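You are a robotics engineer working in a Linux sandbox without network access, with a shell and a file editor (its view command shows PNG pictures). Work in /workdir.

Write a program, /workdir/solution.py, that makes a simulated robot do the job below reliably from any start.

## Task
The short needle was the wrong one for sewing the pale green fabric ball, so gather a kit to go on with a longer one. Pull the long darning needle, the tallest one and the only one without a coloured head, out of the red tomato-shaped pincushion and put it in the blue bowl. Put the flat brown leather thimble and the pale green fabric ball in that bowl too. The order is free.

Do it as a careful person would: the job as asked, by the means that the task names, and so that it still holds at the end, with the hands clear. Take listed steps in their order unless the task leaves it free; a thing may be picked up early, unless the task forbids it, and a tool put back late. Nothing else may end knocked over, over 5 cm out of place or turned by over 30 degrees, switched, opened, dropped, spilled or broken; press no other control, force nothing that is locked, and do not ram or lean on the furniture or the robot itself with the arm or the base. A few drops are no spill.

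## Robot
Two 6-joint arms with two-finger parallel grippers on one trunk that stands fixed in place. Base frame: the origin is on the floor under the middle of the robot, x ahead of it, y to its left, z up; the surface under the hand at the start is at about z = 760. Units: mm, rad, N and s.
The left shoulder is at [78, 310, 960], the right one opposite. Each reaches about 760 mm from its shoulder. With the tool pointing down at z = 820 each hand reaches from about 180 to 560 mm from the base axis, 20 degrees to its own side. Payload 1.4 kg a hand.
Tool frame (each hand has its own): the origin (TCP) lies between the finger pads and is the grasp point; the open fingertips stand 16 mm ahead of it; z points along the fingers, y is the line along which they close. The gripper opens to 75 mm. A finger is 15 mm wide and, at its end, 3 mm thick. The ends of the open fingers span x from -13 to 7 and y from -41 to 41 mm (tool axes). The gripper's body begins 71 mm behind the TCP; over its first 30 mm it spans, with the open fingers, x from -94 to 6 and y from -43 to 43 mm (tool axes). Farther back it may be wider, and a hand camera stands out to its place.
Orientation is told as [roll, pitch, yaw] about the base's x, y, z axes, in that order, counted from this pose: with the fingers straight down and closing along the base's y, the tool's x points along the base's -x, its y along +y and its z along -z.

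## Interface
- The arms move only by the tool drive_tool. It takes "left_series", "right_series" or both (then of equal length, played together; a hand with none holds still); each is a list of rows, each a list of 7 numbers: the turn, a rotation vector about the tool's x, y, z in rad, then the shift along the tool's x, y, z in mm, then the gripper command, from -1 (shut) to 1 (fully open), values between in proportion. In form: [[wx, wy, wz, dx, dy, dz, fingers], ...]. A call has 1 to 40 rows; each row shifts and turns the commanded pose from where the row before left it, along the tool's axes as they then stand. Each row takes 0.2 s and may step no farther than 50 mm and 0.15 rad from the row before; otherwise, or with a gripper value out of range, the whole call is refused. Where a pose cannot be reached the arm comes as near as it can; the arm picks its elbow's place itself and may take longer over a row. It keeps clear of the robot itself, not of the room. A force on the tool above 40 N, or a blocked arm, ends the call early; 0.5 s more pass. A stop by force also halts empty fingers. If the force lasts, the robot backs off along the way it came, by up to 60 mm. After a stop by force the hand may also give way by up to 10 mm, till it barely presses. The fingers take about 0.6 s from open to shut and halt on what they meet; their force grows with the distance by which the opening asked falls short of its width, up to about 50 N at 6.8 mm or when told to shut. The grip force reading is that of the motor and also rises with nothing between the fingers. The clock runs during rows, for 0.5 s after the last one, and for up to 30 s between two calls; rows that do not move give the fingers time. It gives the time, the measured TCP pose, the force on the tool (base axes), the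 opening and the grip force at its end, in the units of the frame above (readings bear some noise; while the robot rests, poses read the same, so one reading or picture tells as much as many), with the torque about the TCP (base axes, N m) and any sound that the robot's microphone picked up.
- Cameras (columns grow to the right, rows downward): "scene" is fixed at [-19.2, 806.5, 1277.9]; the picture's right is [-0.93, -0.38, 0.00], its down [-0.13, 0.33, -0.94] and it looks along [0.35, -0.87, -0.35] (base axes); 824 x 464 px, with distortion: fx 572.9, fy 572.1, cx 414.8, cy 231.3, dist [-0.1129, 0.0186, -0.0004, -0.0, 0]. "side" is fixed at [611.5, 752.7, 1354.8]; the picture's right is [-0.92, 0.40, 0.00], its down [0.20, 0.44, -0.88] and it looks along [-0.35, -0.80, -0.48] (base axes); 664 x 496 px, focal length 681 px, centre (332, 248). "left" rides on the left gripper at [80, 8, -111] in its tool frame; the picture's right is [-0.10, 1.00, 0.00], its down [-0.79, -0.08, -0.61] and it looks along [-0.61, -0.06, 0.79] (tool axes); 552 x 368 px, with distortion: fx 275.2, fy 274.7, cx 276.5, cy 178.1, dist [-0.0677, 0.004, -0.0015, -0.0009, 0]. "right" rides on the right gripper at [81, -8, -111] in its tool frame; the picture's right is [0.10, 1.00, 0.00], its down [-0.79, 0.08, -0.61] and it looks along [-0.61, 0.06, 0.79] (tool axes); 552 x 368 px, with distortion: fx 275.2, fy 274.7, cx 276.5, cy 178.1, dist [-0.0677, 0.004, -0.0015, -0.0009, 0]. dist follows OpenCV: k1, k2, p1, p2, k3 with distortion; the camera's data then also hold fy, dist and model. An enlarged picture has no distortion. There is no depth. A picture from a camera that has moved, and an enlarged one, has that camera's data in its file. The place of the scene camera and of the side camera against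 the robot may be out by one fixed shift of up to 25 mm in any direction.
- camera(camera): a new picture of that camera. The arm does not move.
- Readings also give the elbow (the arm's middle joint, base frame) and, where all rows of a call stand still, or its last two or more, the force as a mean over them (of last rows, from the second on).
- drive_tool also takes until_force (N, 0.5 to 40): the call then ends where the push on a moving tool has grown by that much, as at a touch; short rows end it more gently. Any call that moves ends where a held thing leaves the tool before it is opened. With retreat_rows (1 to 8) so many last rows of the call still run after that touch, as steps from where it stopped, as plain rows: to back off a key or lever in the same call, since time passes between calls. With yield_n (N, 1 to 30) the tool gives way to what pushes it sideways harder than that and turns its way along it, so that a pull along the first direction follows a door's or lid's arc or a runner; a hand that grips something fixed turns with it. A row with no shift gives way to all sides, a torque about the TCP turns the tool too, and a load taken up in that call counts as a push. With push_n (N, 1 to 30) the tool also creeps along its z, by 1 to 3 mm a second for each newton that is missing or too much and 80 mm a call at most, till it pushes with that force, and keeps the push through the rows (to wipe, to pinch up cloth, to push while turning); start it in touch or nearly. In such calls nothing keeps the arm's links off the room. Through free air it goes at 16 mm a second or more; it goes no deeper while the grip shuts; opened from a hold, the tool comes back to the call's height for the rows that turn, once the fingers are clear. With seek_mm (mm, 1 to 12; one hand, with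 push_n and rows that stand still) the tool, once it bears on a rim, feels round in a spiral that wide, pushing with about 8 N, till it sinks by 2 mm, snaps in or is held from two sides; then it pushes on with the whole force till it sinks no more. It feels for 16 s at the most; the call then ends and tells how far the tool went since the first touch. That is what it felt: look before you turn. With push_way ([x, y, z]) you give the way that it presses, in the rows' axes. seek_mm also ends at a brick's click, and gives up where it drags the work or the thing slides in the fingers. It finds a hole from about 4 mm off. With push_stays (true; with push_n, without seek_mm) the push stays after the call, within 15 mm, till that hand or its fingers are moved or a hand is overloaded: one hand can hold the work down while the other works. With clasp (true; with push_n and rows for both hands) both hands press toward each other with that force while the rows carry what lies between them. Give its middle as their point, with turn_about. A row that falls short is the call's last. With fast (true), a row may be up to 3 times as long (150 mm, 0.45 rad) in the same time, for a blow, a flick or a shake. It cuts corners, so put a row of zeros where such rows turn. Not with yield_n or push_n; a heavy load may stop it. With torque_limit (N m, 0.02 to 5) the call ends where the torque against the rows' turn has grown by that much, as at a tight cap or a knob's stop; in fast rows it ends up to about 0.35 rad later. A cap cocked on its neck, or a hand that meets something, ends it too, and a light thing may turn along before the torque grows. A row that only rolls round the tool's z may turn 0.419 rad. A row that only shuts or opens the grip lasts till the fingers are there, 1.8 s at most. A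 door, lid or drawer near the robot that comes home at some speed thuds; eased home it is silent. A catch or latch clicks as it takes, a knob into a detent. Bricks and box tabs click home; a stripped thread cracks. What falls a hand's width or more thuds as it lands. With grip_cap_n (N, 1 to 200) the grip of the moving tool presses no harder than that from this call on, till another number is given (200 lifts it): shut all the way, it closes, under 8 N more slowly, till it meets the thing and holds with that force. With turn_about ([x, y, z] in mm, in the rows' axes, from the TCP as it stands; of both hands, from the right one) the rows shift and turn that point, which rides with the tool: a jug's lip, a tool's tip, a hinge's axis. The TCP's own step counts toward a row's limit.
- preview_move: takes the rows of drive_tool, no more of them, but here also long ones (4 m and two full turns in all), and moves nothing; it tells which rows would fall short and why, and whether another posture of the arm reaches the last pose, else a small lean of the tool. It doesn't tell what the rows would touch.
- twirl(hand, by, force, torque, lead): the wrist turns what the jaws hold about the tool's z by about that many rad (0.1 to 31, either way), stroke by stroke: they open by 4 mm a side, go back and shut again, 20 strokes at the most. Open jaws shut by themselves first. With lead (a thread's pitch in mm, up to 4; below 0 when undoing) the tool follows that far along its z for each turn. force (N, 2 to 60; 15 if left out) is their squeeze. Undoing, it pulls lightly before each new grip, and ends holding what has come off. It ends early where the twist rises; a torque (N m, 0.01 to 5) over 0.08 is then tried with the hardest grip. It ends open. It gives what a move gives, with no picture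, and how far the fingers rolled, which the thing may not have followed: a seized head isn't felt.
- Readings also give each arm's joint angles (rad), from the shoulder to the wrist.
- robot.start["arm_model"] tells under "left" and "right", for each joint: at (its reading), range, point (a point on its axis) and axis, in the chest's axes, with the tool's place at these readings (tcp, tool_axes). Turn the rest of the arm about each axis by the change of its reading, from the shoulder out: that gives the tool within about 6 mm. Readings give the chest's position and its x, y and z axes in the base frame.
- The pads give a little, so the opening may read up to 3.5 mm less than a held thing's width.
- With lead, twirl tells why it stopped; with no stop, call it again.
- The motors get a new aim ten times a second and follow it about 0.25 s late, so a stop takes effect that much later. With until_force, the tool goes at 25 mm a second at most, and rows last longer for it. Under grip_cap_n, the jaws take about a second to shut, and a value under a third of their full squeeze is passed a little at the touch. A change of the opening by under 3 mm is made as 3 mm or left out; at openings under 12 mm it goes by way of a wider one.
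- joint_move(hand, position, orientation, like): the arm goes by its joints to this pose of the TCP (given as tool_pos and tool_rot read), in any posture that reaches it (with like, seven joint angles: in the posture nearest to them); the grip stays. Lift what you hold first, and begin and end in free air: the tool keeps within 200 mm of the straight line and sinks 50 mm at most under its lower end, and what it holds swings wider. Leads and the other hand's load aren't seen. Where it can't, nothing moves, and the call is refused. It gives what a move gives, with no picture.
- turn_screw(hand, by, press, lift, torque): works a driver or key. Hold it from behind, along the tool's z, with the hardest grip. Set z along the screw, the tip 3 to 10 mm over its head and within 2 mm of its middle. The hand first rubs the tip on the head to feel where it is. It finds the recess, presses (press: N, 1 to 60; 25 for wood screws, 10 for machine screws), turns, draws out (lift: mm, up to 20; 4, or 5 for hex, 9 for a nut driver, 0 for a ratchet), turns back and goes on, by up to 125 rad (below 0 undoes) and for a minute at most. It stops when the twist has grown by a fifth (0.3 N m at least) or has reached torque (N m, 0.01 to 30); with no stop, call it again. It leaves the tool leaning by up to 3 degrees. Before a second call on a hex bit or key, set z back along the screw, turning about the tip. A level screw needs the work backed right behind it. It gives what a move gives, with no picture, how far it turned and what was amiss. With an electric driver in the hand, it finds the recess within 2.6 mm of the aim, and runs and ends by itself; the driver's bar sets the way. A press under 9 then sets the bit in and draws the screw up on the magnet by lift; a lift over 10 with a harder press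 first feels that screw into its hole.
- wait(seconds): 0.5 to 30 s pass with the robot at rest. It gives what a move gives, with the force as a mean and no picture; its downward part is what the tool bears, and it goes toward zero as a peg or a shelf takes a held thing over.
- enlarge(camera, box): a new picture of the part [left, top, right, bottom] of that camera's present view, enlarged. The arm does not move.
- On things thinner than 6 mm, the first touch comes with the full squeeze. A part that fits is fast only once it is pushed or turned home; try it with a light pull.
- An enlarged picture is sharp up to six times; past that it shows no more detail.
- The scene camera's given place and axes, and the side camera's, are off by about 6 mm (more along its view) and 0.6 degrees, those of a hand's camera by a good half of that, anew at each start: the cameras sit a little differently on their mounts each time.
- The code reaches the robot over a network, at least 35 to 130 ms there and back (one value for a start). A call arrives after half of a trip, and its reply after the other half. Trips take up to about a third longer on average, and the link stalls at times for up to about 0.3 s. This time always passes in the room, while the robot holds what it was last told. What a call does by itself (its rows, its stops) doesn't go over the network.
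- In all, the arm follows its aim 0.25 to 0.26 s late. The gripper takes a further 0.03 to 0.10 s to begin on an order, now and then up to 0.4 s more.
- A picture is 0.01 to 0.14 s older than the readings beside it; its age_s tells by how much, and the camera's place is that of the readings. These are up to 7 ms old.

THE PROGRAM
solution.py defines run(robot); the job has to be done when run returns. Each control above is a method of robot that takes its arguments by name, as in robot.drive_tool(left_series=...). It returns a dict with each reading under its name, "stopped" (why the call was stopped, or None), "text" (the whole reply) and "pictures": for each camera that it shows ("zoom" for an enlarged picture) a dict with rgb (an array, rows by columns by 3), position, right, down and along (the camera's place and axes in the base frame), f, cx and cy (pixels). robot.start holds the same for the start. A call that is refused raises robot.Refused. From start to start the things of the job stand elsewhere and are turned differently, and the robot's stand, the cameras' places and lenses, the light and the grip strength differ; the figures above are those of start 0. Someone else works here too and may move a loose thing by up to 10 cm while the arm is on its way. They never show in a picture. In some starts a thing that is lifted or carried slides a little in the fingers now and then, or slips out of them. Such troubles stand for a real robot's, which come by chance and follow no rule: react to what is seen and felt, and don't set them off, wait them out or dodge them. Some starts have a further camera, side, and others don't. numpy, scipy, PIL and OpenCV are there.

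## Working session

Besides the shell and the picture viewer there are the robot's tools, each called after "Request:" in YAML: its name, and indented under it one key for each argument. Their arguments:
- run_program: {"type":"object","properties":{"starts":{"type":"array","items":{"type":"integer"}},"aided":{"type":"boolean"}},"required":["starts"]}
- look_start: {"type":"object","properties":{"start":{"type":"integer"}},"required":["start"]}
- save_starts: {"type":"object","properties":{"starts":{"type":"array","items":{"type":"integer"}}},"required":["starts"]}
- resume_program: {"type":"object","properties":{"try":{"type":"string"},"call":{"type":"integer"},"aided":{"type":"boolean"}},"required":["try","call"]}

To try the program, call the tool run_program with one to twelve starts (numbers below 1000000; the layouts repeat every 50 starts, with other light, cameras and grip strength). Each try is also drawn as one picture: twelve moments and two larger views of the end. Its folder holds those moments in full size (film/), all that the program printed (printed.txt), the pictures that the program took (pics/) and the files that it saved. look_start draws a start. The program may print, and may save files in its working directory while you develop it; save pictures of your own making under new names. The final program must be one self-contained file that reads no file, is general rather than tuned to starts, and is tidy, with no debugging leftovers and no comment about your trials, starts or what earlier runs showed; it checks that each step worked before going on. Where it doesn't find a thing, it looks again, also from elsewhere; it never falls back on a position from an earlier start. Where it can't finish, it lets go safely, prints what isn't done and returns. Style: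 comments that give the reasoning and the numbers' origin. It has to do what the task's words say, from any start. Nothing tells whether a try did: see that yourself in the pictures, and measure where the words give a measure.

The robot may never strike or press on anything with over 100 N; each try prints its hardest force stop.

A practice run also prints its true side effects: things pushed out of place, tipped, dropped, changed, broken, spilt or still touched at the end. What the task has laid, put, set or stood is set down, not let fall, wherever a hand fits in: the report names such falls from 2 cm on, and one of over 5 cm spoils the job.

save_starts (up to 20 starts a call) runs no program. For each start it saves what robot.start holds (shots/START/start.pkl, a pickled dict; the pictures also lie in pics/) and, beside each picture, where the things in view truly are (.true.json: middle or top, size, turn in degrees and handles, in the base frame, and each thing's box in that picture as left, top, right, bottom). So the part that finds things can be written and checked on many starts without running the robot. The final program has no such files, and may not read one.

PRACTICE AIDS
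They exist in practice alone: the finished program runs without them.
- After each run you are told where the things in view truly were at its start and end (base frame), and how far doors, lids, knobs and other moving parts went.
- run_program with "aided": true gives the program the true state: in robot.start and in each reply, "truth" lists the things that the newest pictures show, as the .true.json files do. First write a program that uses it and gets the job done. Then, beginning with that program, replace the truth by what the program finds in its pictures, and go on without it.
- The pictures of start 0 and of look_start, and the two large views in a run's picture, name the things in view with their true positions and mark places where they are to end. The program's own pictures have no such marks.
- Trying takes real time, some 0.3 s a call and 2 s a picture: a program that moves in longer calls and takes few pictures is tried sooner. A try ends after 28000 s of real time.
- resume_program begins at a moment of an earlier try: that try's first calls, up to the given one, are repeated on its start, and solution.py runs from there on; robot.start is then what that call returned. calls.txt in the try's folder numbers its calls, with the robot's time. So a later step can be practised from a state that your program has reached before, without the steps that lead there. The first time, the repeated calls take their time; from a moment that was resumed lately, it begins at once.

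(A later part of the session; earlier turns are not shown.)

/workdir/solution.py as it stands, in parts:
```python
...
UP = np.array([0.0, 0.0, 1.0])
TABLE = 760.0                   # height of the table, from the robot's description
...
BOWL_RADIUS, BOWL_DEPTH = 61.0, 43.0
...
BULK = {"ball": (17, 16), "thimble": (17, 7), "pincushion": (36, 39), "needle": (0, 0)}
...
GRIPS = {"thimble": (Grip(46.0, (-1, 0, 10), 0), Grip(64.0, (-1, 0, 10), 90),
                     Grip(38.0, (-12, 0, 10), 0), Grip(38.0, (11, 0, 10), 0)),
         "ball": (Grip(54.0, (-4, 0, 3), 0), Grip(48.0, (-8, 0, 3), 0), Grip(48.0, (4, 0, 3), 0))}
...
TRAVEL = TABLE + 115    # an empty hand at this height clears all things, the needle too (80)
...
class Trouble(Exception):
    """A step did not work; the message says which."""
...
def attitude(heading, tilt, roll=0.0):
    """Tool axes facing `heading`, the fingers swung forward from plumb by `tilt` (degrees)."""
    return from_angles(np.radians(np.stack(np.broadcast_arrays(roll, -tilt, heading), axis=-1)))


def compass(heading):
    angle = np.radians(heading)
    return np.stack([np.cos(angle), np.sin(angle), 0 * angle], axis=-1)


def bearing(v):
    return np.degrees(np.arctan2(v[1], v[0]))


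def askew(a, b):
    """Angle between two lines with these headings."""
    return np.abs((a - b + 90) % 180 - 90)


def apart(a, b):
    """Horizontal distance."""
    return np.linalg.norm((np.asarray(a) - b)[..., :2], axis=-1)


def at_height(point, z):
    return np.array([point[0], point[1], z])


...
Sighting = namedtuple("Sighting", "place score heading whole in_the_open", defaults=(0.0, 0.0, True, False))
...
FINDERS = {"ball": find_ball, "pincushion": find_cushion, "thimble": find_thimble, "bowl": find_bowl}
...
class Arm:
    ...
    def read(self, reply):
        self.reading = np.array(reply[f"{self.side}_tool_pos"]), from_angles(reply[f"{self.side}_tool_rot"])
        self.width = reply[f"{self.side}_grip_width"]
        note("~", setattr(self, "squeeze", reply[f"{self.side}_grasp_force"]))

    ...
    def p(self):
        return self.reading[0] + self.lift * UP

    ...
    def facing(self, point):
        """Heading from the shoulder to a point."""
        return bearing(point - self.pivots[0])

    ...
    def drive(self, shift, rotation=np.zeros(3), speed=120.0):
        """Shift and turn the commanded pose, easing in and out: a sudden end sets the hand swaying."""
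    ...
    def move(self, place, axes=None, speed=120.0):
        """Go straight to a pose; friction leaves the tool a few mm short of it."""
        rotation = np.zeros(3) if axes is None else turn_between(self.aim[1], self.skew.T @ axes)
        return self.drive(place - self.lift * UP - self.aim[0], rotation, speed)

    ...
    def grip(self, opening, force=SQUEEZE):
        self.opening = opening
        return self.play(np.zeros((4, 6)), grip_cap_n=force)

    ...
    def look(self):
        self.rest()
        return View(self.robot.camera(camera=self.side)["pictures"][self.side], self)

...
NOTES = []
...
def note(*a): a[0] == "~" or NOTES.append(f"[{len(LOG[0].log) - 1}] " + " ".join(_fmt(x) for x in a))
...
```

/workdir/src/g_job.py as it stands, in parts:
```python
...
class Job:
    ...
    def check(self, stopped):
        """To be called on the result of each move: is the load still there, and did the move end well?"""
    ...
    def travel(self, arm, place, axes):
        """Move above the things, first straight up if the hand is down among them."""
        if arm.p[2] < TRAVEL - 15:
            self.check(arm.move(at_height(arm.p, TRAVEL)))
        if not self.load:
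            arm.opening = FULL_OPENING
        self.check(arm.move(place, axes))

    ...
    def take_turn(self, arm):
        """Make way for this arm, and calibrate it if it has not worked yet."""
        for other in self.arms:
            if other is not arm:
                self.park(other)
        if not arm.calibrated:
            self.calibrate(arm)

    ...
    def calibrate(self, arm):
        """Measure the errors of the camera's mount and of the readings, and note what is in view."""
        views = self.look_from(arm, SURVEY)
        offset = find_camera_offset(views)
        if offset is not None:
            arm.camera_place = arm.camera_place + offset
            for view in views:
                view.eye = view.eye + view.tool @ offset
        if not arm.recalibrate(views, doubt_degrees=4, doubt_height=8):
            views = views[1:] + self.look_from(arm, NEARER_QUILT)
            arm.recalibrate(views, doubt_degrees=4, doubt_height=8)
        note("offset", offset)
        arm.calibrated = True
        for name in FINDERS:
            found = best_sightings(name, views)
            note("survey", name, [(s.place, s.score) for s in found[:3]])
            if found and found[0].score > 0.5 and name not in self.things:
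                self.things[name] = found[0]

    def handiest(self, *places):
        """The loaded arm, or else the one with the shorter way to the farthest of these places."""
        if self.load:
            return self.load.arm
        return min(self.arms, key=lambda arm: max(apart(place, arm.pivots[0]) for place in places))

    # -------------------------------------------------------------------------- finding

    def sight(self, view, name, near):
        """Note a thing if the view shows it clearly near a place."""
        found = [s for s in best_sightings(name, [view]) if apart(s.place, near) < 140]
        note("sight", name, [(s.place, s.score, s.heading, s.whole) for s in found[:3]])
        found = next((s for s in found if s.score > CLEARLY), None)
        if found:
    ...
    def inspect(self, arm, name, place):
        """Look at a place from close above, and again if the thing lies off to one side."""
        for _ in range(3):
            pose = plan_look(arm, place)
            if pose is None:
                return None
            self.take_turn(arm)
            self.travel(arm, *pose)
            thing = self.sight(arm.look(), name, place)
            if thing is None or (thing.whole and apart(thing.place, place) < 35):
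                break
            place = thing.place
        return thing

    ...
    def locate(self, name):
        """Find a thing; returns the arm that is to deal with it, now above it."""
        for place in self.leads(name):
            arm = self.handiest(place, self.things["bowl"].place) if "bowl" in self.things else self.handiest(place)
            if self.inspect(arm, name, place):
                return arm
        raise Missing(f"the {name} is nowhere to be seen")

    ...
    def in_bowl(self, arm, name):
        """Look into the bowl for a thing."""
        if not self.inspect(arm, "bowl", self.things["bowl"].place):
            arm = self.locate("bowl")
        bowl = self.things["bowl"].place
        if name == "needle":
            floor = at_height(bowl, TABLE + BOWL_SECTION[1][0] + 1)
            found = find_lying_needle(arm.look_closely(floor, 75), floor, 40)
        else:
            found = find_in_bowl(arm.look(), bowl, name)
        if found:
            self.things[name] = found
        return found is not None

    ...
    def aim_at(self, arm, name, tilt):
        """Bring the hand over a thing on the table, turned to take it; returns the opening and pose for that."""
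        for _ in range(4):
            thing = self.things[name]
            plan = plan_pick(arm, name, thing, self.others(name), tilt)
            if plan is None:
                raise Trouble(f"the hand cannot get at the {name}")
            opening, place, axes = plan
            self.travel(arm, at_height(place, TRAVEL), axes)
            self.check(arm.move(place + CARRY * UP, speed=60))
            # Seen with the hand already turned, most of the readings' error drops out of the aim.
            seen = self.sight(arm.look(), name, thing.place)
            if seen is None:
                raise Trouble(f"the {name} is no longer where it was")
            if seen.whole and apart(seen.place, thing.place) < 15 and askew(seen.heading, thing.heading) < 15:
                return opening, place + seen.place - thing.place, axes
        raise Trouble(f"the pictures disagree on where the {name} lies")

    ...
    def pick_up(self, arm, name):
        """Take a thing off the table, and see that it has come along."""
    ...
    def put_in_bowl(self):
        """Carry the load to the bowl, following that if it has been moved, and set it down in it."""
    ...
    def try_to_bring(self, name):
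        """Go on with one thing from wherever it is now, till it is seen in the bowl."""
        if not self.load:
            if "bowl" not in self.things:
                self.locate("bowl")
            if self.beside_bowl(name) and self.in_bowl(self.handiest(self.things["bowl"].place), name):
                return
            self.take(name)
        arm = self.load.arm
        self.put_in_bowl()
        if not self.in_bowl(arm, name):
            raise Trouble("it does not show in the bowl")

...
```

```bash
cd /workdir && python3 - <<'E'
def sub(f,a,b):
    s=open(f).read(); assert s.count(a)==1,(f,a,s.count(a)); open(f,'w').write(s.replace(a,b))
g='src/g_job.py'
sub(g,'''            self.things[name] = found
            # The room between a thing and the bowl is known well only from one picture of both.
            if name in GRIPS and self.beside_bowl(name):
                self.sight(view, "bowl", self.things["bowl"].place)
        return found

    def beside_bowl(self, name):
        """Whether a thing was last seen in the bowl or within a hand's width of it."""
        return (name in self.things and "bowl" in self.things
                and apart(self.things[name].place, self.things["bowl"].place) < BOWL_RADIUS + 60)

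''','''            self.things[name] = found
        return found

    def size_up(self, view, name, near):
        """Sight a thing, and the neighbours of one that is to be picked up.

        The room between them is known well only from one picture of both.
        """
        found = self.sight(view, name, near)
        if found and name in GRIPS:
            for other in FINDERS.keys() - {name}:
                self.sight(view, other, found.place)
        return found

''')
sub(g,'''            if self.beside_bowl(name) and self.in_bowl(self.handiest(self.things["bowl"].place), name):
''','''            bowl = self.things["bowl"].place
            near = name in self.things and apart(self.things[name].place, bowl) < 2 * BOWL_RADIUS
            if near and self.in_bowl(self.handiest(bowl), name):
''')
sub(g,'thing = self.sight(arm.look(), name, place)','thing = self.size_up(arm.look(), name, place)')
sub(g,'seen = self.sight(arm.look(), name, thing.place)','seen = self.size_up(arm.look(), name, thing.place)')
E
cat > dev/exp_near.py <<'E'

def _run(robot):
    job = Job(robot); arm = job.arms[1]; job.take_turn(arm)
    def truth(key): return [t for n, k, r in robot.log for t in r.get('truth', []) if key in t['name']][-1]
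    rng = np.random.default_rng(int(abs(arm.first_picture['position'][0]) * 100))
    job.locate("bowl")
    for name, key, count in (("ball", "fabric ball", 3), ("thimble", "leather", 7)):
        for k in range(count + 1):
            t, b = truth(key), truth('bowl'); d = np.array(t['centre']) - b['centre']
            state = 'r %.0f az %.0f rel %.0f tilt %s' % (np.hypot(*d[:2]), bearing(d), askew(bearing(d), t['yaw']), t['tilt'])
            if np.hypot(*d[:2]) < 45: note('EXP', name, 'in bowl'); break
            try:
                job.load = None
                job.things[name] = Sighting(at_height(t['centre'], TABLE + BULK[name][1]))
                if not job.inspect(arm, name, job.things[name].place): raise Trouble('not seen')
                n0 = len(NOTES)
                job.pick_up(arm, name); b2 = truth('bowl')
                note('EXP', name, state, '-> width', arm.width, 'bowl moved', apart(b2['centre'], np.array(b['centre'])), [n[n.index('pick') + 5:] for n in NOTES[n0:] if 'plan pick' in n][-1])
                if k == count:
                    job.put_in_bowl(); break
                b = np.array(truth('bowl')['centre']); az = rng.uniform(-140, -60)
                spot = b + rng.uniform(72, 84) * compass(az)
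                axes = attitude(arm.facing(spot) + rng.uniform(-80, 80), 10)
                job.travel(arm, at_height(spot, 865), axes)
                for _ in range(2):
                    miss = (spot - truth(key)['centre']) * [1, 1, 0]
                    job.check(arm.drive(miss + (824 - arm.p[2]) * UP, speed=40))
                job.load = None; arm.grip(arm.width + 12); arm.move(at_height(arm.p, TRAVEL))
            except Trouble as e:
                note('EXP', name, state, 'TROUBLE', str(e)[:60], 'bowl moved', apart(truth('bowl')['centre'], np.array(b['centre'] if isinstance(b, dict) else b)))
E
dev/build.sh dev && cat dev/exp_near.py >> solution.py
```

```text
1446 solution.py
```

Request:
run_program:
  starts: [63,69,73]
  aided: true

```text
start 63: the program ran to its end; ended at 328 s after 228 calls; force stops 0; side effects: leather thimble was let fall 4 cm into its place; picture: runs/034_start63/film.png
truly, at the start (base frame, mm): scrap bowl middle [393.0, 28.0, 782.0], turned 104.0 degrees; leather thimble middle [459.0, -110.0, 766.0], turned -2.0 degrees; fabric ball middle [380.0, -130.0, 775.0], turned -90.0 degrees; pot of finished beads middle [630.0, 465.0, 790.0], turned 10.0 degrees; pincushion middle [520.0, 150.0, 782.0], turned 90.0 degrees; finished fabric bead middle [630.0, 465.0, 777.0], turned -90.0 degrees; finished fabric bead middle [630.0, 436.0, 777.0], turned -90.0 degrees; finished fabric bead middle [630.0, 493.0, 777.0], turned -90.0 degrees
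truly, at the end (base frame, mm): long darning needle middle [533.0, 169.0, 811.0], turned -124.0 degrees; scrap bowl middle [393.0, 29.0, 782.0], turned 104.0 degrees; leather thimble middle [360.0, -39.0, 766.0], turned 74.0 degrees; fabric ball middle [390.0, 25.0, 782.0], turned -73.0 degrees; glass-headed pin middle [516.0, 127.0, 802.0], turned 81.0 degrees; glass-headed pin middle [502.0, 140.0, 804.0], turned 30.0 degrees; glass-headed pin middle [498.0, 159.0, 802.0], turned -21.0 degrees; glass-headed pin middle [534.0, 135.0, 804.0], turned 133.0 degrees; pincushion middle [520.0, 150.0, 782.0], turned 90.0 degrees; glass-headed pin middle [514.0, 169.0, 804.0], turned -73.0 degrees; glass-headed pin middle [543.0, 152.0, 802.0], turned -176.0 degrees; stray fabric scrap middle [684.0, -9.0, 766.0], its own corners [[678.0, 5.0, 766.0], [677.0, -17.0, 766.0], [689.0, -18.0, 766.0], [690.0, -7.0, 766.0]], 100% lying open; fabric scrap middle [730.0, -76.0, 766.0], its own corners [[727.0, -71.0, 766.0], [725.0, -81.0, 766.0], [732.0, -84.0, 766.0], [735.0, -70.0, 767.0]], 100% lying open; fabric scrap middle [735.0, -81.0, 766.0], its own corners [[733.0, -77.0, 767.0], [731.0, -85.0, 766.0], [737.0, -86.0, 766.0], [739.0, -77.0, 766.0]], 100% lying open; fabric scrap middle [738.0, -64.0, 766.0], its own corners [[735.0, -60.0, 766.0], [735.0, -69.0, 766.0], [740.0, -68.0, 766.0], [742.0, -59.0, 766.0]], 100% lying open; fabric scrap middle [745.0, -74.0, 766.0], its own corners [[736.0, -69.0, 767.0], [734.0, -78.0, 766.0], [753.0, -79.0, 766.0], [759.0, -70.0, 766.0]], 100% lying open
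truly, parts that move: sewing box lid turns from 0 (shut) to 93 (open) degrees: -0 at the start, -0 to -0 on the way, -0 at the end; bail of the pot of finished beads turns from 0 (shut) to 165 (open) degrees: -0 at the start, -0 to -0 on the way, -0 at the end

start 69: the program ran to its end; ended at 260 s after 184 calls; force stops 0; side effects: leather thimble was let fall 4 cm into its place; picture: runs/034_start69/film.png
truly, at the start (base frame, mm): scrap bowl middle [437.0, -16.0, 782.0], turned 157.0 degrees; leather thimble middle [368.0, -225.0, 766.0], turned 113.0 degrees; fabric ball middle [380.0, -130.0, 775.0], turned -90.0 degrees; pot of finished beads middle [630.0, 465.0, 790.0], turned 10.0 degrees; finished fabric bead middle [630.0, 436.0, 777.0], turned -90.0 degrees; finished fabric bead middle [630.0, 465.0, 777.0], turned -90.0 degrees; finished fabric bead middle [630.0, 493.0, 777.0], turned -90.0 degrees; pincushion middle [520.0, 150.0, 782.0], turned 90.0 degrees; finished fabric bead middle [655.0, 451.0, 777.0], turned -90.0 degrees; finished fabric bead middle [655.0, 479.0, 777.0], turned -90.0 degrees; bail of the pot of finished beads middle [680.0, 474.0, 822.0], turned to -0.0 degrees (shut 0.0, open 165.0)
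truly, at the end (base frame, mm): scrap bowl middle [437.0, -16.0, 782.0], turned 157.0 degrees; leather thimble middle [438.0, -74.0, 766.0], turned 154.0 degrees; fabric ball middle [442.0, -34.0, 782.0], turned -108.0 degrees; small thread reel middle [602.0, -246.0, 785.0], turned -90.0 degrees; pincushion middle [520.0, 150.0, 782.0], turned 90.0 degrees; stray fabric scrap middle [684.0, -9.0, 766.0], its own corners [[678.0, 5.0, 766.0], [677.0, -17.0, 766.0], [689.0, -18.0, 766.0], [690.0, -7.0, 766.0]], 100% lying open; fabric scrap middle [730.0, -76.0, 766.0], its own corners [[727.0, -71.0, 766.0], [725.0, -81.0, 766.0], [732.0, -84.0, 766.0], [735.0, -70.0, 767.0]], 100% lying open; sewing box lid middle [692.0, -281.0, 813.0], turned to -0.0 degrees (shut 0.0, open 93.0); fabric scrap middle [745.0, -74.0, 766.0], its own corners [[736.0, -69.0, 767.0], [734.0, -78.0, 766.0], [753.0, -79.0, 766.0], [759.0, -70.0, 766.0]], 100% lying open; fabric scrap middle [749.0, -81.0, 766.0], its own corners [[744.0, -78.0, 766.0], [744.0, -85.0, 766.0], [754.0, -85.0, 766.0], [755.0, -77.0, 766.0]], 100% lying open; fabric scrap middle [748.0, -58.0, 766.0], its own corners [[743.0, -57.0, 766.0], [743.0, -62.0, 766.0], [753.0, -62.0, 766.0], [752.0, -52.0, 766.0]], 100% lying open; fabric scrap middle [749.0, -66.0, 766.0], its own corners [[740.0, -61.0, 766.0], [737.0, -71.0, 766.0], [760.0, -72.0, 766.0], [760.0, -60.0, 766.0]], 100% lying open; sewing box middle [692.0, -281.0, 785.0], turned -91.0 degrees; fabric scrap middle [752.0, -37.0, 766.0], its own corners [[749.0, -30.0, 766.0], [748.0, -42.0, 766.0], [758.0, -40.0, 766.0], [758.0, -40.0, 766.0]], 100% lying open; fabric scrap middle [757.0, -36.0, 766.0], its own corners [[753.0, -33.0, 766.0], [756.0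, -40.0, 766.0], [762.0, -39.0, 767.0], [759.0, -34.0, 766.0]], 100% lying open; fabric scrap middle [762.0, -52.0, 766.0], its own corners [[759.0, -39.0, 766.0], [758.0, -61.0, 766.0], [762.0, -62.0, 766.0], [770.0, -43.0, 767.0]], 100% lying open
truly, parts that move: bail of the pot of finished beads turns from 0 (shut) to 165 (open) degrees: -0 at the start, -0 to -0 on the way, -0 at the end; sewing box lid turns from 0 (shut) to 93 (open) degrees: -0 at the start, -0 to -0 on the way, -0 at the end

start 73: the program ran to its end; ended at 534 s after 377 calls; force stops 0; side effects: leather thimble was let fall 4 cm into its place; picture: runs/034_start73/film.png
truly, at the start (base frame, mm): scrap bowl middle [326.0, 58.0, 782.0], turned 145.0 degrees; leather thimble middle [410.0, -194.0, 766.0], turned 59.0 degrees; fabric ball middle [380.0, -80.0, 775.0], turned -90.0 degrees; pot of finished beads middle [630.0, 515.0, 790.0], turned 10.0 degrees; pincushion middle [520.0, 200.0, 782.0], turned 90.0 degrees; finished fabric bead middle [630.0, 515.0, 777.0], turned -90.0 degrees; finished fabric bead middle [630.0, 543.0, 777.0], turned -90.0 degrees; sewing box lid middle [692.0, -231.0, 813.0], turned to -0.0 degrees (shut 0.0, open 93.0)
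truly, at the end (base frame, mm): long darning needle middle [533.0, 219.0, 811.0], turned -124.0 degrees; scrap bowl middle [376.0, 77.0, 782.0], turned 144.0 degrees; leather thimble middle [339.0, -1.0, 766.0], turned -142.0 degrees; fabric ball middle [369.0, 68.0, 782.0], turned -173.0 degrees; glass-headed pin middle [502.0, 190.0, 804.0], turned 30.0 degrees; glass-headed pin middle [516.0, 177.0, 802.0], turned 81.0 degrees; glass-headed pin middle [498.0, 209.0, 802.0], turned -21.0 degrees; glass-headed pin middle [534.0, 185.0, 804.0], turned 133.0 degrees; pincushion middle [520.0, 200.0, 782.0], turned 90.0 degrees; glass-headed pin middle [543.0, 202.0, 802.0], turned -176.0 degrees; stray fabric scrap middle [684.0, 41.0, 766.0], its own corners [[678.0, 55.0, 766.0], [677.0, 33.0, 766.0], [689.0, 32.0, 766.0], [690.0, 43.0, 766.0]], 100% lying open; fabric scrap middle [745.0, -24.0, 766.0], its own corners [[736.0, -19.0, 767.0], [734.0, -28.0, 766.0], [753.0, -29.0, 766.0], [759.0, -20.0, 766.0]], 100% lying open; fabric scrap middle [749.0, -16.0, 766.0], its own corners [[740.0, -11.0, 766.0], [737.0, -21.0, 766.0], [760.0, -22.0, 766.0], [760.0, -11.0, 766.0]], 100% lying open; sewing box lid middle [692.0, -231.0, 813.0], turned to -0.0 degrees (shut 0.0, open 93.0); pot of finished beads middle [630.0, 515.0, 790.0], turned 10.0 degrees; sewing box middle [692.0, -231.0, 785.0], turned -91.0 degrees
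truly, parts that move: sewing box lid turns from 0 (shut) to 93 (open) degrees: -0 at the start, -0 to -0 on the way, -0 at the end; top drawer of the notions chest slides from 0 (shut) to 140 (open) mm: 0 at the start, 0 to 0 on the way, 0 at the end; lid of the recipe box turns from 0 (shut) to 110 (open) degrees: -0 at the start, -0 to -0 on the way, -0 at the end; second drawer of the notions chest slides from 0 (shut) to 140 (open) mm: 0 at the start, 0 to 0 on the way, 0 at the end; third drawer of the notions chest slides from 0 (shut) to 140 (open) mm: 0 at the start, 0 to 0 on the way, 0 at the end
```

```bash
cd /workdir && ls && ls runs | tail -8 && grep -E 'EXP|sight thimble|plan pick' runs/034_*/notes.txt | cut -c1-260 && cat runs/034_*/printed.txt | tail -40
```

```text
dev
pics
runs
shots
solution.py
src
start0
033_start28
033_start54
033_start57
033_start63
033_start72
034_start63
034_start69
034_start73
runs/034_start63/notes.txt:[27] sight thimble (([ 462.1 -114.3  766. ] 0.92 355.43 True))
runs/034_start63/notes.txt:[27] plan pick ball 10 (54.00 (-4 0 3) 0) heading 27.15 tilt 20.00
runs/034_start63/notes.txt:[31] sight thimble (([ 460.4 -117.7  766. ] 0.87 355.44 True))
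runs/034_start63/notes.txt:[47] EXP ball r 159 az -95 rel 5 tilt 0 -> width 24.50 bowl moved 0.00 ball 10 (54.00 (-4 0 3) 0) heading 27.15 tilt 20.00
runs/034_start63/notes.txt:[56] sight thimble (([ 464.3 -115.2  766. ] 0.89 358.51 True))
runs/034_start63/notes.txt:[56] plan pick ball 10 (54.00 (-4 0 3) 0) heading 48.78 tilt 20.00
runs/034_start63/notes.txt:[60] sight thimble (([ 461.7 -116.7  766. ] 0.83 357.39 True))
runs/034_start63/notes.txt:[75] EXP ball r 89 az -114 rel 5 tilt 35 -> width 23.00 bowl moved 0.00 ball 10 (54.00 (-4 0 3) 0) heading 48.78 tilt 20.00
runs/034_start63/notes.txt:[84] sight thimble (([ 466.3 -116.4  766. ] 0.86 355.70 True))
runs/034_start63/notes.txt:[84] plan pick ball 4 (54.00 (-4 0 3) 0) heading 60.00 tilt 30.00
runs/034_start63/notes.txt:[88] sight thimble (([349.    1.4 766. ] 0.10 113.90 True))
runs/034_start63/notes.txt:[105] EXP ball r 73 az -117 rel 17 tilt 31 -> width 23.00 bowl moved 1.00 ball 4 (54.00 (-4 0 3) 0) heading 60.00 tilt 30.00
runs/034_start63/notes.txt:[114] sight thimble ()
runs/034_start63/notes.txt:[114] plan pick ball 10 (54.00 (-4 0 3) 0) heading 43.90 tilt 20.00
runs/034_start63/notes.txt:[118] sight thimble ()
runs/034_start63/notes.txt:[133] EXP ball r 83 az -135 rel 63 tilt 35 -> width 23.40 bowl moved 0.00 ball 10 (54.00 (-4 0 3) 0) heading 43.90 tilt 20.00
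runs/034_start63/notes.txt:[147] sight thimble (([ 456.6 -114.1  766. ] 0.84 355.18 True))
runs/034_start63/notes.txt:[147] plan pick thimble 10 (46.00 (-1 0 10) 0) heading -4.88 tilt 5.00
runs/034_start63/notes.txt:[151] sight thimble (([ 456.8 -111.8  766. ] 0.79 355.74 True))
runs/034_start63/notes.txt:[155] sight thimble (([ 458.9 -111.6  766. ] 0.67 356.99 True))
runs/034_start63/notes.txt:[167] EXP thimble r 154 az -65 rel 63 tilt 0 -> width 18.70 bowl moved 0.00 thimble 10 (46.00 (-1 0 10) 0) heading -4.88 tilt 5.00
runs/034_start63/notes.txt:[176] sight thimble (([362.7 -41.1 766. ] 0.96 74.80 True))
runs/034_start63/notes.txt:[176] plan pick thimble 10 (46.00 (-1 0 10) 0) heading 65.54 tilt 40.00
runs/034_start63/notes.txt:[180] sight thimble (([361.2 -46.  766. ] 0.14 73.03 False))
runs/034_start63/notes.txt:[180] EXP thimble r 76 az -116 rel 10 tilt 0 TROUBLE the thimble is no longer where it was bowl moved 0.00
runs/034_start63/notes.txt:[184] sight thimble (([362.  -41.4 766. ] 0.96 74.77 True))
runs/034_start63/notes.txt:[184] plan pick thimble 10 (46.00 (-1 0 10) 0) heading 65.57 tilt 40.00
runs/034_start63/notes.txt:[188] sight thimble (([361.6 -46.  766. ] 0.19 73.16 False))
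runs/034_start63/notes.txt:[188] EXP thimble r 76 az -116 rel 10 tilt 0 TROUBLE the thimble is no longer where it was bowl moved 0.00
runs/034_start63/notes.txt:[192] sight thimble (([361.9 -41.6 766. ] 0.96 74.60 True))
runs/034_start63/notes.txt:[192] plan pick thimble 10 (46.00 (-1 0 10) 0) heading 65.56 tilt 40.00
runs/034_start63/notes.txt:[196] sight thimble (([361.1 -46.1 766. ] 0.09 71.68 False))
runs/034_start63/notes.txt:[196] EXP thimble r 76 az -116 rel 10 tilt 0 TROUBLE the thimble is no longer where it was bowl moved 0.00
runs/034_start63/notes.txt:[200] sight thimble (([361.9 -41.1 766. ] 0.96 74.51 True))
runs/034_start63/notes.txt:[200] plan pick thimble 10 (46.00 (-1 0 10) 0) heading 65.62 tilt 40.00
runs/034_start63/notes.txt:[204] sight thimble (([361.2 -46.2 766. ] 0.12 74.69 False))
runs/034_start63/notes.txt:[204] EXP thimble r 76 az -116 rel 10 tilt 0 TROUBLE the thimble is no longer where it was bowl moved 0.00
runs/034_start63/notes.txt:[208] sight thimble (([362.4 -40.9 766. ] 0.97 74.70 True))
runs/034_start63/notes.txt:[208] plan pick thimble 10 (46.00 (-1 0 10) 0) heading 65.58 tilt 40.00
runs/034_start63/notes.txt:[212] sight thimble (([361.4 -46.6 766. ] 0.13 74.33 False))
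runs/034_start63/notes.txt:[212] EXP thimble r 76 az -116 rel 10 tilt 0 TROUBLE the thimble is no longer where it was bowl moved 0.00
runs/034_start63/notes.txt:[216] sight thimble (([361.6 -41.1 766. ] 0.96 74.91 True))
runs/034_start63/notes.txt:[216] plan pick thimble 10 (46.00 (-1 0 10) 0) heading 65.64 tilt 40.00
runs/034_start63/notes.txt:[220] sight thimble (([361.  -45.7 766. ] 0.14 72.30 False))
runs/034_start63/notes.txt:[220] EXP thimble r 76 az -116 rel 10 tilt 0 TROUBLE the thimble is no longer where it was bowl moved 0.00
runs/034_start63/notes.txt:[224] sight thimble (([362.3 -40.9 766. ] 0.96 74.33 True))
runs/034_start63/notes.txt:[224] plan pick thimble 10 (46.00 (-1 0 10) 0) heading 65.60 tilt 40.00
runs/034_start63/notes.txt:[228] sight thimble (([361.4 -45.9 766. ] 0.09 73.14 False))
runs/034_start63/notes.txt:[228] EXP thimble r 76 az -116 rel 10 tilt 0 TROUBLE the thimble is no longer where it was bowl moved 0.00
runs/034_start69/notes.txt:[16] sight thimble (([ 369.5 -226.4  766. ] 0.29 112.62 False) ([380.9 -97.  766. ] 0.19 259.85 True))
runs/034_start69/notes.txt:[16] plan pick ball 10 (54.00 (-4 0 3) 0) heading 27.84 tilt 20.00
runs/034_start69/notes.txt:[20] sight thimble (([ 369.9 -110.1  766. ] 0.10 226.36 True))
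runs/034_start69/notes.txt:[35] EXP ball r 127 az -117 rel 27 tilt 0 -> width 24.00 bowl moved 0.00 ball 10 (54.00 (-4 0 3) 0) heading 27.84 tilt 20.00
runs/034_start69/notes.txt:[44] sight thimble ()
runs/034_start69/notes.txt:[44] plan pick ball 10 (54.00 (-4 0 3) 0) heading 66.60 tilt 30.00
runs/034_start69/notes.txt:[48] sight thimble (([384.8 -42.7 766. ] 0.16 303.65 True))
runs/034_start69/notes.txt:[63] EXP ball r 82 az -116 rel 62 tilt 0 -> width 24.30 bowl moved 0.00 ball 10 (54.00 (-4 0 3) 0) heading 66.60 tilt 30.00
runs/034_start69/notes.txt:[72] sight thimble ()
runs/034_start69/notes.txt:[72] plan pick ball 10 (48.00 (4 0 3) 0) heading -57.00 tilt 5.00
runs/034_start69/notes.txt:[76] EXP ball r 75 az -67 rel 64 tilt 33 TROUBLE the ball is no longer where it was bowl moved 0.00
runs/034_start69/notes.txt:[80] sight thimble ()
runs/034_start69/notes.txt:[80] plan pick ball 10 (48.00 (-8 0 3) 0) heading 112.93 tilt 40.00
runs/034_start69/notes.txt:[84] sight thimble ()
runs/034_start69/notes.txt:[100] EXP ball r 75 az -67 rel 64 tilt 33 -> width 23.70 bowl moved 0.00 ball 10 (48.00 (-8 0 3) 0) heading 112.93 tilt 40.00
runs/034_start69/notes.txt:[114] sight thimble (([ 370.9 -225.9  766. ] 0.97 116.52 True))
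runs/034_start69/notes.txt:[114] plan pick thimble 10 (46.00 (-1 0 10) 0) heading -61.58 tilt 0.00
runs/034_start69/notes.txt:[118] sight thimble (([ 372.5 -225.4  766. ] 0.96 113.16 True))
runs/034_start69/notes.txt:[122] sight thimble (([ 369.9 -224.4  766. ] 0.93 112.64 True))
runs/034_start69/notes.txt:[135] EXP thimble r 220 az -108 rel 41 tilt 0 -> width 18.60 bowl moved 0.00 thimble 10 (46.00 (-1 0 10) 0) heading -61.58 tilt 0.00
runs/034_start69/notes.txt:[144] sight thimble (([453.2 -95.1 766. ] 0.74 169.78 True))
runs/034_start69/notes.txt:[144] plan pick thimble 10 (64.00 (-1 0 10) 90) heading -87.47 tilt 0.00
runs/034_start69/notes.txt:[148] sight thimble (([ 459.3 -105.   766. ] 0.37 14.62 True))
runs/034_start69/notes.txt:[148] plan pick thimble 10 (64.00 (-1 0 10) 90) heading -73.97 tilt 0.00
runs/034_start69/notes.txt:[153] sight thimble (([ 457.3 -102.8  766. ] 0.46 -173.42 True))
runs/034_start69/notes.txt:[157] sight thimble (([456.4 -95.5 766. ] 0.13 -192.56 True))
runs/034_start69/notes.txt:[165] EXP thimble r 81 az -77 rel 68 tilt 0 TROUBLE the fingers did not close on the thimble bowl moved 0.00
runs/034_start69/notes.txt:[169] sight thimble (([435.2 -74.4 766. ] 0.51 154.22 True))
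runs/034_start69/notes.txt:[169] EXP thimble r 58 az -89 rel 63 tilt 0 TROUBLE the hand cannot get at the thimble bowl moved 0.00
runs/034_start69/notes.txt:[172] sight thimble (([434.9 -74.2 766. ] 0.52 157.97 True))
runs/034_start69/notes.txt:[172] EXP thimble r 58 az -89 rel 63 tilt 0 TROUBLE the hand cannot get at the thimble bowl moved 0.00
runs/034_start69/notes.txt:[175] sight thimble (([435.3 -74.5 766. ] 0.60 159.38 True))
runs/034_start69/notes.txt:[175] EXP thimble r 58 az -89 rel 63 tilt 0 TROUBLE the hand cannot get at the thimble bowl moved 0.00
runs/034_start69/notes.txt:[178] sight thimble (([435.7 -74.7 766. ] 0.42 153.99 True))
runs/034_start69/notes.txt:[178] EXP thimble r 58 az -89 rel 63 tilt 0 TROUBLE the hand cannot get at the thimble bowl moved 0.00
runs/034_start69/notes.txt:[181] sight thimble (([435.3 -74.5 766. ] 0.47 153.87 True))
runs/034_start69/notes.txt:[181] EXP thimble r 58 az -89 rel 63 tilt 0 TROUBLE the hand cannot get at the thimble bowl moved 0.00
runs/034_start69/notes.txt:[184] sight thimble (([434.9 -74.7 766. ] 0.54 153.88 True))
runs/034_start69/notes.txt:[184] EXP thimble r 58 az -89 rel 63 tilt 0 TROUBLE the hand cannot get at the thimble bowl moved 0.00
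runs/034_start73/notes.txt:[27] sight thimble (([ 412.  -191.6  766. ] 0.73 62.67 False))
runs/034_start73/notes.txt:[27] plan pick ball 10 (54.00 (-4 0 3) 0) heading 34.70 tilt 20.00
runs/034_start73/notes.txt:[31] sight thimble ()
runs/034_start73/notes.txt:[42] plan pick ball 10 (54.00 (-4 0 3) 0) heading 34.60 tilt 20.00
runs/034_start73/notes.txt:[47] sight thimble ()
runs/034_start73/notes.txt:[62] EXP ball r 148 az -69 rel 21 tilt 0 -> width 24.40 bowl moved 0.00 ball 10 (54.00 (-4 0 3) 0) heading 34.60 tilt 20.00
runs/034_start73/notes.txt:[71] sight thimble (([342.8   5.7 766. ] 0.10 12.24 True))
runs/034_start73/notes.txt:[71] plan pick ball 10 (54.00 (-4 0 3) 0) heading 97.87 tilt 20.00
runs/034_start73/notes.txt:[75] sight thimble ()
runs/034_start73/notes.txt:[90] EXP ball r 89 az -74 rel 27 tilt 35 -> width 23.60 bowl moved 52.50 ball 10 (54.00 (-4 0 3) 0) heading 97.87 tilt 20.00
runs/034_start73/notes.txt:[99] sight thimble ()
runs/034_start73/notes.txt:[99] plan pick ball 10 (54.00 (-4 0 3) 0) heading 38.68 tilt 20.00
runs/034_start73/notes.txt:[103] sight thimble (([367.2  22.2 766. ] 0.09 161.94 True))
runs/034_start73/notes.txt:[119] EXP ball r 124 az -94 rel 30 tilt 166 -> width 24.00 bowl moved 0.00 ball 10 (54.00 (-4 0 3) 0) heading 38.68 tilt 20.00
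runs/034_start73/notes.txt:[128] sight thimble (([324.7  63.5 766. ] 0.11 292.09 True))
runs/034_start73/notes.txt:[128] plan pick ball 4 (54.00 (-4 0 3) 0) heading 58.92 tilt 30.00
runs/034_start73/notes.txt:[132] sight thimble ()
runs/034_start73/notes.txt:[148] EXP ball r 73 az -122 rel 53 tilt 165 -> width 23.20 bowl moved 3.00 ball 4 (54.00 (-4 0 3) 0) heading 58.92 tilt 30.00
runs/034_start73/notes.txt:[162] sight thimble (([ 404.3 -195.8  766. ] 0.85 59.98 True))
runs/034_start73/notes.txt:[162] plan pick thimble 10 (46.00 (-1 0 10) 0) heading 61.85 tilt 0.00
runs/034_start73/notes.txt:[166] sight thimble (([ 408.  -194.5  766. ] 0.90 59.12 True))
runs/034_start73/notes.txt:[170] sight thimble (([ 409.1 -193.6  766. ] 0.74 59.46 True))
runs/034_start73/notes.txt:[183] EXP thimble r 273 az -83 rel 38 tilt 0 -> width 18.80 bowl moved 0.00 thimble 10 (46.00 (-1 0 10) 0) heading 61.85 tilt 0.00
runs/034_start73/notes.txt:[192] sight thimble (([372.4   9.9 766. ] 0.76 352.77 True))
runs/034_start73/notes.txt:[192] plan pick thimble 4 (64.00 (-1 0 10) 90) heading 84.79 tilt 30.00
runs/034_start73/notes.txt:[196] sight thimble (([372.8   9.4 766. ] 0.74 349.92 True))
runs/034_start73/notes.txt:[200] sight thimble (([372.2   8.3 766. ] 0.64 347.40 True))
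runs/034_start73/notes.txt:[213] EXP thimble r 70 az -95 rel 86 tilt 0 -> width 37.20 bowl moved 0.00 thimble 4 (64.00 (-1 0 10) 90) heading 84.79 tilt 30.00
runs/034_start73/notes.txt:[222] sight thimble (([359.6   9.7 766. ] 0.77 243.10 True))
runs/034_start73/notes.txt:[222] plan pick thimble 10 (38.00 (-12 0 10) 0) heading 65.97 tilt 35.00
runs/034_start73/notes.txt:[226] sight thimble (([362.9   7.8 766. ] 0.51 243.04 True))
runs/034_start73/notes.txt:[230] sight thimble (([362.2   5.5 766. ] 0.53 241.73 True))
runs/034_start73/notes.txt:[242] EXP thimble r 78 az -103 rel 15 tilt 0 -> width 18.40 bowl moved 0.00 thimble 10 (38.00 (-12 0 10) 0) heading 65.97 tilt 35.00
runs/034_start73/notes.txt:[251] sight thimble (([348.4   9.9 766. ] 0.90 159.36 True))
runs/034_start73/notes.txt:[251] plan pick thimble 10 (64.00 (-1 0 10) 90) heading 67.07 tilt 30.00
runs/034_start73/notes.txt:[255] sight thimble (([349.7   8.1 766. ] 0.80 162.49 True))
runs/034_start73/notes.txt:[259] sight thimble (([349.5   7.3 766. ] 0.69 159.61 True))
runs/034_start73/notes.txt:[270] EXP thimble r 75 az -112 rel 88 tilt 0 -> width 37.20 bowl moved 0.00 thimble 10 (64.00 (-1 0 10) 90) heading 67.07 tilt 30.00
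runs/034_start73/notes.txt:[279] sight thimble (([346.2   4.2 766. ] 0.95 132.85 True))
runs/034_start73/notes.txt:[279] plan pick thimble 10 (64.00 (-1 0 10) 90) heading 51.76 tilt 35.00
runs/034_start73/notes.txt:[283] sight thimble (([346.4   2.4 766. ] 0.89 133.95 True))
runs/034_start73/notes.txt:[287] sight thimble (([344.9   1.3 766. ] 0.77 132.53 True))
runs/034_start73/notes.txt:[298] EXP thimble r 81 az -112 rel 64 tilt 0 -> width 38.00 bowl moved 0.00 thimble 10 (64.00 (-1 0 10) 90) heading 51.76 tilt 35.00
runs/034_start73/notes.txt:[307] sight thimble (([361.1   6.6 766. ] 0.84 173.07 True))
runs/034_start73/notes.txt:[307] plan pick thimble 10 (64.00 (-1 0 10) 90) heading 80.52 tilt 40.00
runs/034_start73/notes.txt:[311] sight thimble (([361.9   6.4 766. ] 0.70 175.53 True))
runs/034_start73/notes.txt:[315] sight thimble (([361.3   4.  766. ] 0.49 -184.25 True))
runs/034_start73/notes.txt:[326] EXP thimble r 74 az -103 rel 84 tilt 0 -> width 37.20 bowl moved 0.00 thimble 10 (64.00 (-1 0 10) 90) heading 80.52 tilt 40.00
runs/034_start73/notes.txt:[335] sight thimble (([339.7   1.5 766. ] 0.88 -141.48 True))
runs/034_start73/notes.txt:[335] plan pick thimble 10 (46.00 (-1 0 10) 0) heading 42.16 tilt 35.00
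runs/034_start73/notes.txt:[339] sight thimble (([342.8   5.2 766. ] 0.52 -142.60 False))
runs/034_start73/notes.txt:[339] plan pick thimble 10 (46.00 (-1 0 10) 0) heading 47.19 tilt 40.00
runs/034_start73/notes.txt:[344] sight thimble (([342.6   2.7 766. ] 0.44 -143.70 False))
runs/034_start73/notes.txt:[344] plan pick thimble 10 (46.00 (-1 0 10) 0) heading 41.98 tilt 40.00
runs/034_start73/notes.txt:[349] sight thimble (([340.    2.7 766. ] 0.43 -142.42 False))
runs/034_start73/notes.txt:[349] plan pick thimble 10 (46.00 (-1 0 10) 0) heading 42.24 tilt 35.00
runs/034_start73/notes.txt:[354] sight thimble (([342.6   5.  766. ] 0.51 -141.94 False))
runs/034_start73/notes.txt:[354] EXP thimble r 86 az -115 rel 27 tilt 0 TROUBLE the pictures disagree on where the thimble lies bowl moved 0.00
runs/034_start73/notes.txt:[358] sight thimble (([339.2   1.7 766. ] 0.84 -140.82 True))
runs/034_start73/notes.txt:[358] plan pick thimble 10 (46.00 (-1 0 10) 0) heading 42.23 tilt 35.00
runs/034_start73/notes.txt:[362] sight thimble (([339.6   2.8 766. ] 0.53 -141.95 False))
runs/034_start73/notes.txt:[362] plan pick thimble 10 (46.00 (-1 0 10) 0) heading 37.29 tilt 40.00
runs/034_start73/notes.txt:[367] sight thimble (([341.9   4.4 766. ] 0.40 -143.38 False))
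runs/034_start73/notes.txt:[367] plan pick thimble 10 (46.00 (-1 0 10) 0) heading 42.21 tilt 40.00
runs/034_start73/notes.txt:[372] sight thimble (([342.4   3.1 766. ] 0.43 -143.59 False))
runs/034_start73/notes.txt:[372] plan pick thimble 10 (46.00 (-1 0 10) 0) heading 42.04 tilt 40.00
runs/034_start73/notes.txt:[377] sight thimble (([341.4   2.4 766. ] 0.44 -143.24 False))
runs/034_start73/notes.txt:[377] EXP thimble r 86 az -115 rel 27 tilt 0 TROUBLE the pictures disagree on where the thimble lies bowl moved 0.00
```

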